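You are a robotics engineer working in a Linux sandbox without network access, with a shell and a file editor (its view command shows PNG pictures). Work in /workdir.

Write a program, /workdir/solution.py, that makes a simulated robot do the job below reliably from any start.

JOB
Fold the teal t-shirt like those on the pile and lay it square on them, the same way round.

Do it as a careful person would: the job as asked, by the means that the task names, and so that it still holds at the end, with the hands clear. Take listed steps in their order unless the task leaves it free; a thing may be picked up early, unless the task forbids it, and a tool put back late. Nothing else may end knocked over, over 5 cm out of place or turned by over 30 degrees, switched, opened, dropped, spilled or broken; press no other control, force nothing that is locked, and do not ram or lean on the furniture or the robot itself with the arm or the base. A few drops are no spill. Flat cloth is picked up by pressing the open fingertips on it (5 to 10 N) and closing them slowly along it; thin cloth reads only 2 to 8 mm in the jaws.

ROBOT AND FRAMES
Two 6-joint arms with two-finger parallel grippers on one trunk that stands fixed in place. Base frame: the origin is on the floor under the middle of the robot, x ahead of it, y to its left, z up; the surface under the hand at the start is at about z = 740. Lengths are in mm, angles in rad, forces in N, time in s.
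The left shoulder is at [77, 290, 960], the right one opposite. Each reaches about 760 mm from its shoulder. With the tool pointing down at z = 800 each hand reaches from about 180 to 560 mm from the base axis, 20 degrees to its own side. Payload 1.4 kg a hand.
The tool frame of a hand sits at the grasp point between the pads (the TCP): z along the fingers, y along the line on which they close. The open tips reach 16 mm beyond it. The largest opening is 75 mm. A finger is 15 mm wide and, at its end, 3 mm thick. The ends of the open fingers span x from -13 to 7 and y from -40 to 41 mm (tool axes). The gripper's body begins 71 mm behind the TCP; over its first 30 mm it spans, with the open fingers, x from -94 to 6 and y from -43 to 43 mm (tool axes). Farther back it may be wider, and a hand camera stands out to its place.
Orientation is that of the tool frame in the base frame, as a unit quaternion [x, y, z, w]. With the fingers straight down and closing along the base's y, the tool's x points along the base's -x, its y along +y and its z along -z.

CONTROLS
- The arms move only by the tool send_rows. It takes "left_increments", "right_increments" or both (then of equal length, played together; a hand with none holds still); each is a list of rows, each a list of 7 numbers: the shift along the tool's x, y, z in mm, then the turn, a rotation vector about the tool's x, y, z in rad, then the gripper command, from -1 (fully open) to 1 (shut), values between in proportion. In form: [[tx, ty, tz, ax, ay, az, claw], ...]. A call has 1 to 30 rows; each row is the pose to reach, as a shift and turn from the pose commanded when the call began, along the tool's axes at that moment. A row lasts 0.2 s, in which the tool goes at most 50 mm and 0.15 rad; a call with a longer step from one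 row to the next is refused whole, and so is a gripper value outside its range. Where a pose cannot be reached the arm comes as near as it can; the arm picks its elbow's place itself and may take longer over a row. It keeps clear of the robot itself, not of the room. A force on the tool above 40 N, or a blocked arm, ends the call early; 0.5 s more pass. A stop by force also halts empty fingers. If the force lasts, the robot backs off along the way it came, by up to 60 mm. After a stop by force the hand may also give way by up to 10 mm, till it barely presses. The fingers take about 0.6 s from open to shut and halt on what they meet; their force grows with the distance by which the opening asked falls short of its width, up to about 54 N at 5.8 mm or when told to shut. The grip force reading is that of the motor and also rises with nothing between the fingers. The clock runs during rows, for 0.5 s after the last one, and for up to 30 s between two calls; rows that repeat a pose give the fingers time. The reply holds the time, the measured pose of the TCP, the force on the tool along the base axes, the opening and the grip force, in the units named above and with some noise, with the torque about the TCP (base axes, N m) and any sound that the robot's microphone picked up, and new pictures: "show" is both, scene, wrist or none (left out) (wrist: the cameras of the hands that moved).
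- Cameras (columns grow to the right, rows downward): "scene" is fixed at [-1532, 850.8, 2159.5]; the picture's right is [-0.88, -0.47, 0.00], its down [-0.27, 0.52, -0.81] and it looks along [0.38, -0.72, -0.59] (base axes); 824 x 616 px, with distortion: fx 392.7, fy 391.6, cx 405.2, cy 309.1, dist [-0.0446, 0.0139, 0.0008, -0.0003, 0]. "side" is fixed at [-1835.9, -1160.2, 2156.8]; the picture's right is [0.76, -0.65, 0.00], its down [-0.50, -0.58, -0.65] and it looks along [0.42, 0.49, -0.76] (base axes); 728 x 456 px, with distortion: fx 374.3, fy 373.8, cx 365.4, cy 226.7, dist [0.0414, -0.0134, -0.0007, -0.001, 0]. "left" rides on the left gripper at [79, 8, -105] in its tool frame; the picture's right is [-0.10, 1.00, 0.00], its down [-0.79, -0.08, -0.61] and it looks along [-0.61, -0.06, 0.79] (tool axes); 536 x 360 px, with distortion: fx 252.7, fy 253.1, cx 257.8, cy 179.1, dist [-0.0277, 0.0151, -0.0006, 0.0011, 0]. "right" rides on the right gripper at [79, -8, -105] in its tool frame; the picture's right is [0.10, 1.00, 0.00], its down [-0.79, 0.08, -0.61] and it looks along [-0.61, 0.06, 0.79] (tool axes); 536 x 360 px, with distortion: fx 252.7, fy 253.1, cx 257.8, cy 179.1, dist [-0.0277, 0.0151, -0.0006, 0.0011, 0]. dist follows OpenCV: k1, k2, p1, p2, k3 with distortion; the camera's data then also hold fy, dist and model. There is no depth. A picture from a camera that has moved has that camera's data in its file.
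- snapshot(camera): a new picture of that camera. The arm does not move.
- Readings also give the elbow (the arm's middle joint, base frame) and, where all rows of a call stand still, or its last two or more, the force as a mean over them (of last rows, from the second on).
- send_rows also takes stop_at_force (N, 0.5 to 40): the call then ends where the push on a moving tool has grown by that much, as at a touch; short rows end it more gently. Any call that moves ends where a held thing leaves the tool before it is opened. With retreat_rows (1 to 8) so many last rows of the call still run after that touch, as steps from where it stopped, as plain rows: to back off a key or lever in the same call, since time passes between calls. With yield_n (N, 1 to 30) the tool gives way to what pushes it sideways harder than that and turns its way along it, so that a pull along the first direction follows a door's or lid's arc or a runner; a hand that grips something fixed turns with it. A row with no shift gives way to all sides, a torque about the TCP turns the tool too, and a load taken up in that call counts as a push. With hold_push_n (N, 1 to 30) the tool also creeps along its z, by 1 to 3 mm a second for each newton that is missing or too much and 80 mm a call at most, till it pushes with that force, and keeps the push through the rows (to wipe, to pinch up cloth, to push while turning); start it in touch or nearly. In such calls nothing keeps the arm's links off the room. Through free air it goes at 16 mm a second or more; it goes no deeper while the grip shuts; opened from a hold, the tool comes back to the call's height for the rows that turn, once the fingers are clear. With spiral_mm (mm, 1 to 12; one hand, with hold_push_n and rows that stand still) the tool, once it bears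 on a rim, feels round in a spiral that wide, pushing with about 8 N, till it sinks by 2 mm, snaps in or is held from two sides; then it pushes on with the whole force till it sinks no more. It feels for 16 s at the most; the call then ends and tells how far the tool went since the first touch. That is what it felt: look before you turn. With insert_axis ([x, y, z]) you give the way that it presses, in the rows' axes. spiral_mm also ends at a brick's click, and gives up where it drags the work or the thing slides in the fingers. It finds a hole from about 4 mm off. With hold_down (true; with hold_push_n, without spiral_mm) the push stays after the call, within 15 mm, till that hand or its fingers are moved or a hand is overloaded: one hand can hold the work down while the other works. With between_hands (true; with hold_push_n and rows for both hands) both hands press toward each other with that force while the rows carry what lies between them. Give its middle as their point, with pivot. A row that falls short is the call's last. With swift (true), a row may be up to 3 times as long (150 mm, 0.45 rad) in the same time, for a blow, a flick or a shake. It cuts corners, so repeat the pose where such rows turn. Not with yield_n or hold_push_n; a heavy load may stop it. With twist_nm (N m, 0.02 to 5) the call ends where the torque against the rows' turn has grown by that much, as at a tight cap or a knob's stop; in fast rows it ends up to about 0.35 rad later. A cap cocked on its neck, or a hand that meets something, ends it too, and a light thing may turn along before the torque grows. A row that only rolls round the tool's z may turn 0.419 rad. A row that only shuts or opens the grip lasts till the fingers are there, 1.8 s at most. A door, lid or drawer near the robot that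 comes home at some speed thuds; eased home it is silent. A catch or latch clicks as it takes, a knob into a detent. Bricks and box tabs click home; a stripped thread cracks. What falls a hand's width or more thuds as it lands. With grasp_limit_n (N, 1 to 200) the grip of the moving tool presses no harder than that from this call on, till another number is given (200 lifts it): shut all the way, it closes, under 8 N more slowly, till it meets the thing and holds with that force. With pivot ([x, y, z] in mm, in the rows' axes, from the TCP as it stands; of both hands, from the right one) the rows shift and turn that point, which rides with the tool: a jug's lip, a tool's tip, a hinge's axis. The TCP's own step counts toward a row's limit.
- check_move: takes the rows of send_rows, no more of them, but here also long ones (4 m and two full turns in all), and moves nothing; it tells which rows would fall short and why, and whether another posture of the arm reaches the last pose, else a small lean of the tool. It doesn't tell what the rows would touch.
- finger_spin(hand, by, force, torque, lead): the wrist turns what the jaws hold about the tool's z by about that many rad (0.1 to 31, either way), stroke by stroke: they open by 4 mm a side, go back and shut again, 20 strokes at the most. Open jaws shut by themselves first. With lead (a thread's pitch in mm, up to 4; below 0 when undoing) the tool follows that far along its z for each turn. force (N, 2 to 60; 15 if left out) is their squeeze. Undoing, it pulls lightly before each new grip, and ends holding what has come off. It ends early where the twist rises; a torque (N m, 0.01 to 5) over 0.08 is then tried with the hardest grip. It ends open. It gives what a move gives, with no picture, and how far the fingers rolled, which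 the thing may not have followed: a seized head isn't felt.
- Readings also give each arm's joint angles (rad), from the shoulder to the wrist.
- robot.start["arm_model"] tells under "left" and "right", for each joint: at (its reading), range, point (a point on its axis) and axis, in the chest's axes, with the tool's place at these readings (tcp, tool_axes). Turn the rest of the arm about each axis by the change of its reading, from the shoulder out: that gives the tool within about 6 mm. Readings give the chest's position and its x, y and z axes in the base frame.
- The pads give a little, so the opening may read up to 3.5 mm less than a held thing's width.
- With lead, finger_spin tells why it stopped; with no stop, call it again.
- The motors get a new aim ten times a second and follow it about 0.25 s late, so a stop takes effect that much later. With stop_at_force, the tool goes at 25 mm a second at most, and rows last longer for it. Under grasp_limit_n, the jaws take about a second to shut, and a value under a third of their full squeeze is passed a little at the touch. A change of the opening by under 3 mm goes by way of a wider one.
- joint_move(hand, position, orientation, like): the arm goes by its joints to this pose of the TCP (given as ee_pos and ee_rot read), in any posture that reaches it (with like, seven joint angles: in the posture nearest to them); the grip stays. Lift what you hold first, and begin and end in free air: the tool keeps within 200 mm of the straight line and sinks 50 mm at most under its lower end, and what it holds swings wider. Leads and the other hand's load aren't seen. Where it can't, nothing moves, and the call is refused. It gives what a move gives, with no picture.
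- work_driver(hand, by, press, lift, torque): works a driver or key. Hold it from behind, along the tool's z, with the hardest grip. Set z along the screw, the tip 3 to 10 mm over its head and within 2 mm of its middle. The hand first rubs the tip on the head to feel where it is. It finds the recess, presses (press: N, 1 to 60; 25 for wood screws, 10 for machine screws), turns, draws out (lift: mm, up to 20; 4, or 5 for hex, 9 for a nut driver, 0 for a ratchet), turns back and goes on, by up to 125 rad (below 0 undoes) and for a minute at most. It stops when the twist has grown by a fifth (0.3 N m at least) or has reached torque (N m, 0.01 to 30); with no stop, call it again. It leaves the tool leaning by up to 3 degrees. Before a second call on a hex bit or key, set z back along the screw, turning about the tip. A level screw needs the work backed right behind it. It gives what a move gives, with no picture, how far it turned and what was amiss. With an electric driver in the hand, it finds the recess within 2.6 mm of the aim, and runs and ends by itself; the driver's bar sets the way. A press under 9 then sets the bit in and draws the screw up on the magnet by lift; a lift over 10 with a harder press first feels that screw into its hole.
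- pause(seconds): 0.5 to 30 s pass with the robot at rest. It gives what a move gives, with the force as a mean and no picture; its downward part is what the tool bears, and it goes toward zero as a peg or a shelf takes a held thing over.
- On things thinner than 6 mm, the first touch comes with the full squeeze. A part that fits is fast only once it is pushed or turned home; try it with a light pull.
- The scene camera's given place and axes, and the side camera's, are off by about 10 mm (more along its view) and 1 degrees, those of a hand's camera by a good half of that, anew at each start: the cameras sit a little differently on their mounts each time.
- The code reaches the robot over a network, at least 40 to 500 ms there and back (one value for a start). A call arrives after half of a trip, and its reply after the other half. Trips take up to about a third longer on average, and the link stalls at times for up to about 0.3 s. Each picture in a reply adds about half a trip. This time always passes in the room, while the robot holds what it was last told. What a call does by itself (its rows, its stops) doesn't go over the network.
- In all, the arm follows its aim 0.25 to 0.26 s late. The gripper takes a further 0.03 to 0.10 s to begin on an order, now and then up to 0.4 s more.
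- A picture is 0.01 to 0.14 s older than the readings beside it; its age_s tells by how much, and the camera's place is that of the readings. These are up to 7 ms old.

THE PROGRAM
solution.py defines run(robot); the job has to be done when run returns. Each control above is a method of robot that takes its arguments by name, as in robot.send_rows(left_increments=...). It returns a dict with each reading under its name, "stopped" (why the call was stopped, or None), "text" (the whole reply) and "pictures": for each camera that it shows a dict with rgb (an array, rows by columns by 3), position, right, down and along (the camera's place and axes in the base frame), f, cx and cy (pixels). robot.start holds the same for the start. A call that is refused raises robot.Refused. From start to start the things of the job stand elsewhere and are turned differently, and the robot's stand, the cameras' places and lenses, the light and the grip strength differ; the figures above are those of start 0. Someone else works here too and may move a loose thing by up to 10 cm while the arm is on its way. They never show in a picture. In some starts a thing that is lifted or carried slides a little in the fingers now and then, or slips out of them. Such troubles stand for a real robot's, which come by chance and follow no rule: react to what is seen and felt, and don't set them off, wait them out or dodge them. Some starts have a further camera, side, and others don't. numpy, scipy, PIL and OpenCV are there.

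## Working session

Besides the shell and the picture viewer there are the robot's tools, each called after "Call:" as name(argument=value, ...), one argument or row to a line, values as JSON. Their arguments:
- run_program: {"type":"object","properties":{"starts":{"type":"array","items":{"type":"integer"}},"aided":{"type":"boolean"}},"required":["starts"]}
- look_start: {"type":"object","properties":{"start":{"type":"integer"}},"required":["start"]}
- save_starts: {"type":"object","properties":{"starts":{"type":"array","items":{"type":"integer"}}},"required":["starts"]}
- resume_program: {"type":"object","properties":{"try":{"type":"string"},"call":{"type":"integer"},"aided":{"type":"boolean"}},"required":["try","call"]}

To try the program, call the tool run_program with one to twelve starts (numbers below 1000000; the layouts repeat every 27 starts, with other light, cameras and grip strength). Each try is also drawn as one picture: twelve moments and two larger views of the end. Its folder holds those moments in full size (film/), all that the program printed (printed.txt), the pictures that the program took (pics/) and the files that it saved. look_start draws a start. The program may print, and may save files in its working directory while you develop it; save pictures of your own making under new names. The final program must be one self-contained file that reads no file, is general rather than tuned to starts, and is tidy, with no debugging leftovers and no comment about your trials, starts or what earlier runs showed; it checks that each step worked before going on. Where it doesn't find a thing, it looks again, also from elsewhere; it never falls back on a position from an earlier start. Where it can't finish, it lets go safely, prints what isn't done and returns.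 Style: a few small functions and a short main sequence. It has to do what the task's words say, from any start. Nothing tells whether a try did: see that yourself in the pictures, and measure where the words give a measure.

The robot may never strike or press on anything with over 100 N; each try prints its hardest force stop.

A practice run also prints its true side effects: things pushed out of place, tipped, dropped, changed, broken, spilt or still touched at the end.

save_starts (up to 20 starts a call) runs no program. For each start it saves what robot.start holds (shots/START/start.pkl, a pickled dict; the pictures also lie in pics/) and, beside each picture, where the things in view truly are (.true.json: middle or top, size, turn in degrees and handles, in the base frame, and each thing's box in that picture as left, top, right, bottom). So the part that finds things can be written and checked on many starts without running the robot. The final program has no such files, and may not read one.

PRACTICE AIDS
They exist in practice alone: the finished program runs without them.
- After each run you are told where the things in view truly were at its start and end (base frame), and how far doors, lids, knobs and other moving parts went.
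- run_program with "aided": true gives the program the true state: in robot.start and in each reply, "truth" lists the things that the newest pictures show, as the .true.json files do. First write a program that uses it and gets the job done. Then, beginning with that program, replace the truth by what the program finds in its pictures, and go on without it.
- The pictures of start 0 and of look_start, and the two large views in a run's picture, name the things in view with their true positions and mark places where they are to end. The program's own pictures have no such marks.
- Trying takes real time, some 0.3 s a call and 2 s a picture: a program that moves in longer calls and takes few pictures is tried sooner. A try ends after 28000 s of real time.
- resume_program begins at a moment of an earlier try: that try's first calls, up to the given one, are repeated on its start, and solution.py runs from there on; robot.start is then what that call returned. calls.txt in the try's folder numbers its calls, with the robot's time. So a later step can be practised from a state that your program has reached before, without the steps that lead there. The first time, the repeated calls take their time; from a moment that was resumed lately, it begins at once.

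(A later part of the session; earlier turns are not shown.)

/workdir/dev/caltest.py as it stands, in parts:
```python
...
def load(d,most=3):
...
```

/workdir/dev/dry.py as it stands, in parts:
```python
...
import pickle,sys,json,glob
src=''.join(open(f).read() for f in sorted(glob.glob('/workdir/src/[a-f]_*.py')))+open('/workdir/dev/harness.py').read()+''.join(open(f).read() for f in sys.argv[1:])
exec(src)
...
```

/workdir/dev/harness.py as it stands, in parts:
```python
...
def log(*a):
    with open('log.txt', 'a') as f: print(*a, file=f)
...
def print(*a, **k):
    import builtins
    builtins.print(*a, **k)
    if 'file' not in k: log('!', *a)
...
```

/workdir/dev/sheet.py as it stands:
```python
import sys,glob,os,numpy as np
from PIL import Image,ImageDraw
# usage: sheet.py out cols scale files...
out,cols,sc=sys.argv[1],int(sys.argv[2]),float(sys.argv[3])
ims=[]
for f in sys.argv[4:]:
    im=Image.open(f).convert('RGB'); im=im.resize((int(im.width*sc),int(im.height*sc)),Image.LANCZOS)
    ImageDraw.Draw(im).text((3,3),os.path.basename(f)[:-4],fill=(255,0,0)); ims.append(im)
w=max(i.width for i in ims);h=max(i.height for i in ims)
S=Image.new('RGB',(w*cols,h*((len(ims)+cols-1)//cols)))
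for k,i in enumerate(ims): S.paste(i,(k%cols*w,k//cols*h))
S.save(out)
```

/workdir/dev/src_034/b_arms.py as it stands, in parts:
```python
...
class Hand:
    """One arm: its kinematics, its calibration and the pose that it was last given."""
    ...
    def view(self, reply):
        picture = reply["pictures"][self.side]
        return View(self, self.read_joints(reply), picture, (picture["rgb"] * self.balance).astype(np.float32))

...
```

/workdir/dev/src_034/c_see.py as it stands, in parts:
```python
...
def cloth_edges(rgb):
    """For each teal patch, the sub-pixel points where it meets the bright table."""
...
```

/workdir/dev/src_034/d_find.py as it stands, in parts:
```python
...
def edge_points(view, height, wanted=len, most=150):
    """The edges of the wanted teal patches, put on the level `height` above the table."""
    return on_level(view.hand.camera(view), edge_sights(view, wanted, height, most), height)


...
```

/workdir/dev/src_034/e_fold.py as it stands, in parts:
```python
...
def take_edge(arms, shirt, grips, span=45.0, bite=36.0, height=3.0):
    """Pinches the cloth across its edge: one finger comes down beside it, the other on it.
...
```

Call:
run_program(
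  starts=[1002,1006,1010,1017,1012,1015,1020,1004,32,57,1024,1025],
  aided=true,
)

```text
start 1002: the program ran to its end; ended at 211 s after 82 calls; force stops 0; side effects: none; picture: runs/039_start1002/film.png
truly, at the start (base frame, mm): teal t-shirt middle [488.0, 110.0, 742.0]; folded teal t-shirt middle [469.0, -346.0, 792.0], turned -104.0 degrees; folded teal t-shirt middle [478.0, -356.0, 771.0], turned -103.0 degrees; folded teal t-shirt middle [473.0, -347.0, 750.0], turned -105.0 degrees
truly, at the end (base frame, mm): teal t-shirt middle [454.0, -334.0, 813.0]; folded teal t-shirt middle [468.0, -357.0, 792.0], turned -100.0 degrees; folded teal t-shirt middle [478.0, -356.0, 771.0], turned -102.0 degrees; folded teal t-shirt middle [473.0, -347.0, 750.0], turned -105.0 degrees

start 1006: the program ran to its end; ended at 241 s after 89 calls; force stops 0; side effects: none; picture: runs/039_start1006/film.png
truly, at the start (base frame, mm): teal t-shirt middle [455.0, 62.0, 742.0]; folded teal t-shirt middle [353.0, -419.0, 792.0], turned -72.0 degrees; folded teal t-shirt middle [364.0, -417.0, 771.0], turned -71.0 degrees; folded teal t-shirt middle [357.0, -412.0, 750.0], turned -74.0 degrees
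truly, at the end (base frame, mm): teal t-shirt middle [357.0, -420.0, 815.0]; folded teal t-shirt middle [355.0, -427.0, 792.0], turned -72.0 degrees; folded teal t-shirt middle [364.0, -417.0, 771.0], turned -71.0 degrees; folded teal t-shirt middle [357.0, -412.0, 750.0], turned -74.0 degrees

start 1010: the program ran to its end; ended at 270 s after 101 calls; force stops 0; side effects: none; picture: runs/039_start1010/film.png
truly, at the start (base frame, mm): teal t-shirt middle [430.0, 78.0, 742.0]; folded teal t-shirt middle [371.0, -405.0, 792.0], turned -89.0 degrees; folded teal t-shirt middle [384.0, -404.0, 771.0], turned -88.0 degrees; folded teal t-shirt middle [376.0, -401.0, 750.0], turned -90.0 degrees
truly, at the end (base frame, mm): teal t-shirt middle [370.0, -404.0, 813.0]; folded teal t-shirt middle [372.0, -414.0, 792.0], turned -90.0 degrees; folded teal t-shirt middle [384.0, -405.0, 771.0], turned -88.0 degrees; folded teal t-shirt middle [376.0, -401.0, 750.0], turned -90.0 degrees

start 1017: the program ran to its end; ended at 221 s after 90 calls; force stops 0; side effects: none; picture: runs/039_start1017/film.png
truly, at the start (base frame, mm): teal t-shirt middle [406.0, 39.0, 742.0]; folded teal t-shirt middle [326.0, -399.0, 792.0], turned -102.0 degrees; folded teal t-shirt middle [335.0, -410.0, 771.0], turned -101.0 degrees; folded teal t-shirt middle [330.0, -401.0, 750.0], turned -103.0 degrees
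truly, at the end (base frame, mm): teal t-shirt middle [317.0, -396.0, 815.0]; folded teal t-shirt middle [326.0, -402.0, 792.0], turned -101.0 degrees; folded teal t-shirt middle [335.0, -410.0, 771.0], turned -101.0 degrees

start 1012: the program ran to its end; ended at 224 s after 92 calls; force stops 0; side effects: none; picture: runs/039_start1012/film.png
truly, at the start (base frame, mm): teal t-shirt middle [424.0, 61.0, 742.0]; folded teal t-shirt middle [365.0, -415.0, 792.0], turned -122.0 degrees; folded teal t-shirt middle [370.0, -418.0, 771.0], turned -121.0 degrees; folded teal t-shirt middle [367.0, -410.0, 750.0], turned -124.0 degrees
truly, at the end (base frame, mm): teal t-shirt middle [352.0, -419.0, 815.0]; folded teal t-shirt middle [360.0, -424.0, 792.0], turned -122.0 degrees; folded teal t-shirt middle [370.0, -418.0, 771.0], turned -121.0 degrees; folded teal t-shirt middle [367.0, -410.0, 750.0], turned -124.0 degrees

start 1015: the program ran to its end; ended at 221 s after 80 calls; force stops 0; side effects: none; picture: runs/039_start1015/film.png
truly, at the start (base frame, mm): teal t-shirt middle [496.0, 123.0, 742.0]; folded teal t-shirt middle [393.0, -320.0, 792.0], turned -102.0 degrees; folded teal t-shirt middle [402.0, -331.0, 771.0], turned -101.0 degrees; folded teal t-shirt middle [397.0, -322.0, 750.0], turned -104.0 degrees
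truly, at the end (base frame, mm): teal t-shirt middle [383.0, -320.0, 814.0]; folded teal t-shirt middle [392.0, -330.0, 792.0], turned -100.0 degrees; folded teal t-shirt middle [402.0, -331.0, 771.0], turned -101.0 degrees; folded teal t-shirt middle [397.0, -323.0, 750.0], turned -104.0 degrees

start 1020: the program ran to its end; ended at 252 s after 91 calls; force stops 0; side effects: none; picture: runs/039_start1020/film.png
truly, at the start (base frame, mm): teal t-shirt middle [464.0, -8.0, 742.0]; folded teal t-shirt middle [451.0, -473.0, 792.0], turned -107.0 degrees; folded teal t-shirt middle [459.0, -481.0, 771.0], turned -106.0 degrees; folded teal t-shirt middle [454.0, -472.0, 750.0], turned -109.0 degrees
truly, at the end (base frame, mm): teal t-shirt middle [441.0, -478.0, 815.0]; folded teal t-shirt middle [448.0, -487.0, 792.0], turned -104.0 degrees; folded teal t-shirt middle [459.0, -482.0, 771.0], turned -106.0 degrees; folded teal t-shirt middle [454.0, -473.0, 750.0], turned -109.0 degrees

start 1004: the program ran to its end; ended at 249 s after 94 calls; force stops 0; side effects: none; picture: runs/039_start1004/film.png
truly, at the start (base frame, mm): teal t-shirt middle [447.0, 59.0, 742.0]; folded teal t-shirt middle [376.0, -410.0, 792.0], turned -116.0 degrees; folded teal t-shirt middle [383.0, -413.0, 771.0], turned -115.0 degrees; folded teal t-shirt middle [379.0, -404.0, 750.0], turned -117.0 degrees
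truly, at the end (base frame, mm): teal t-shirt middle [370.0, -406.0, 814.0]; folded teal t-shirt middle [375.0, -413.0, 792.0], turned -115.0 degrees; folded teal t-shirt middle [383.0, -413.0, 771.0], turned -115.0 degrees; folded teal t-shirt middle [379.0, -404.0, 750.0], turned -117.0 degrees

start 32: the program ran to its end; ended at 250 s after 93 calls; force stops 0; side effects: none; picture: runs/039_start32/film.png
truly, at the start (base frame, mm): teal t-shirt middle [447.0, 59.0, 742.0]; folded teal t-shirt middle [376.0, -410.0, 792.0], turned -116.0 degrees; folded teal t-shirt middle [383.0, -413.0, 771.0], turned -115.0 degrees; folded teal t-shirt middle [379.0, -404.0, 750.0], turned -117.0 degrees
truly, at the end (base frame, mm): teal t-shirt middle [367.0, -411.0, 813.0]; folded teal t-shirt middle [376.0, -410.0, 792.0], turned -116.0 degrees; folded teal t-shirt middle [383.0, -413.0, 771.0], turned -115.0 degrees; folded teal t-shirt middle [379.0, -404.0, 750.0], turned -117.0 degrees

start 57: the program ran to its end; ended at 214 s after 83 calls; force stops 0; side effects: none; picture: runs/039_start57/film.png
truly, at the start (base frame, mm): teal t-shirt middle [488.0, 110.0, 742.0]; folded teal t-shirt middle [469.0, -346.0, 792.0], turned -104.0 degrees; folded teal t-shirt middle [478.0, -356.0, 771.0], turned -103.0 degrees; folded teal t-shirt middle [473.0, -347.0, 750.0], turned -105.0 degrees
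truly, at the end (base frame, mm): teal t-shirt middle [457.0, -333.0, 813.0]; folded teal t-shirt middle [468.0, -355.0, 792.0], turned -100.0 degrees; folded teal t-shirt middle [478.0, -356.0, 771.0], turned -102.0 degrees; folded teal t-shirt middle [473.0, -347.0, 750.0], turned -105.0 degrees

start 1024: the program ran to its end; ended at 239 s after 91 calls; force stops 0; side effects: none; picture: runs/039_start1024/film.png
truly, at the start (base frame, mm): teal t-shirt middle [443.0, 22.0, 742.0]; folded teal t-shirt middle [356.0, -409.0, 792.0], turned -95.0 degrees; folded teal t-shirt middle [366.0, -415.0, 771.0], turned -94.0 degrees; folded teal t-shirt middle [360.0, -412.0, 750.0], turned -97.0 degrees
truly, at the end (base frame, mm): teal t-shirt middle [351.0, -409.0, 813.0]; folded teal t-shirt middle [355.0, -423.0, 792.0], turned -95.0 degrees; folded teal t-shirt middle [366.0, -416.0, 771.0], turned -94.0 degrees; folded teal t-shirt middle [360.0, -412.0, 750.0], turned -97.0 degrees

start 1025: the program ran to its end; ended at 217 s after 80 calls; force stops 0; side effects: none; picture: runs/039_start1025/film.png
truly, at the start (base frame, mm): teal t-shirt middle [492.0, 160.0, 742.0]; folded teal t-shirt middle [382.0, -325.0, 792.0], turned -91.0 degrees; folded teal t-shirt middle [393.0, -327.0, 771.0], turned -90.0 degrees; folded teal t-shirt middle [386.0, -324.0, 750.0], turned -93.0 degrees
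truly, at the end (base frame, mm): teal t-shirt middle [378.0, -329.0, 816.0]; folded teal t-shirt middle [383.0, -329.0, 792.0], turned -91.0 degrees
```

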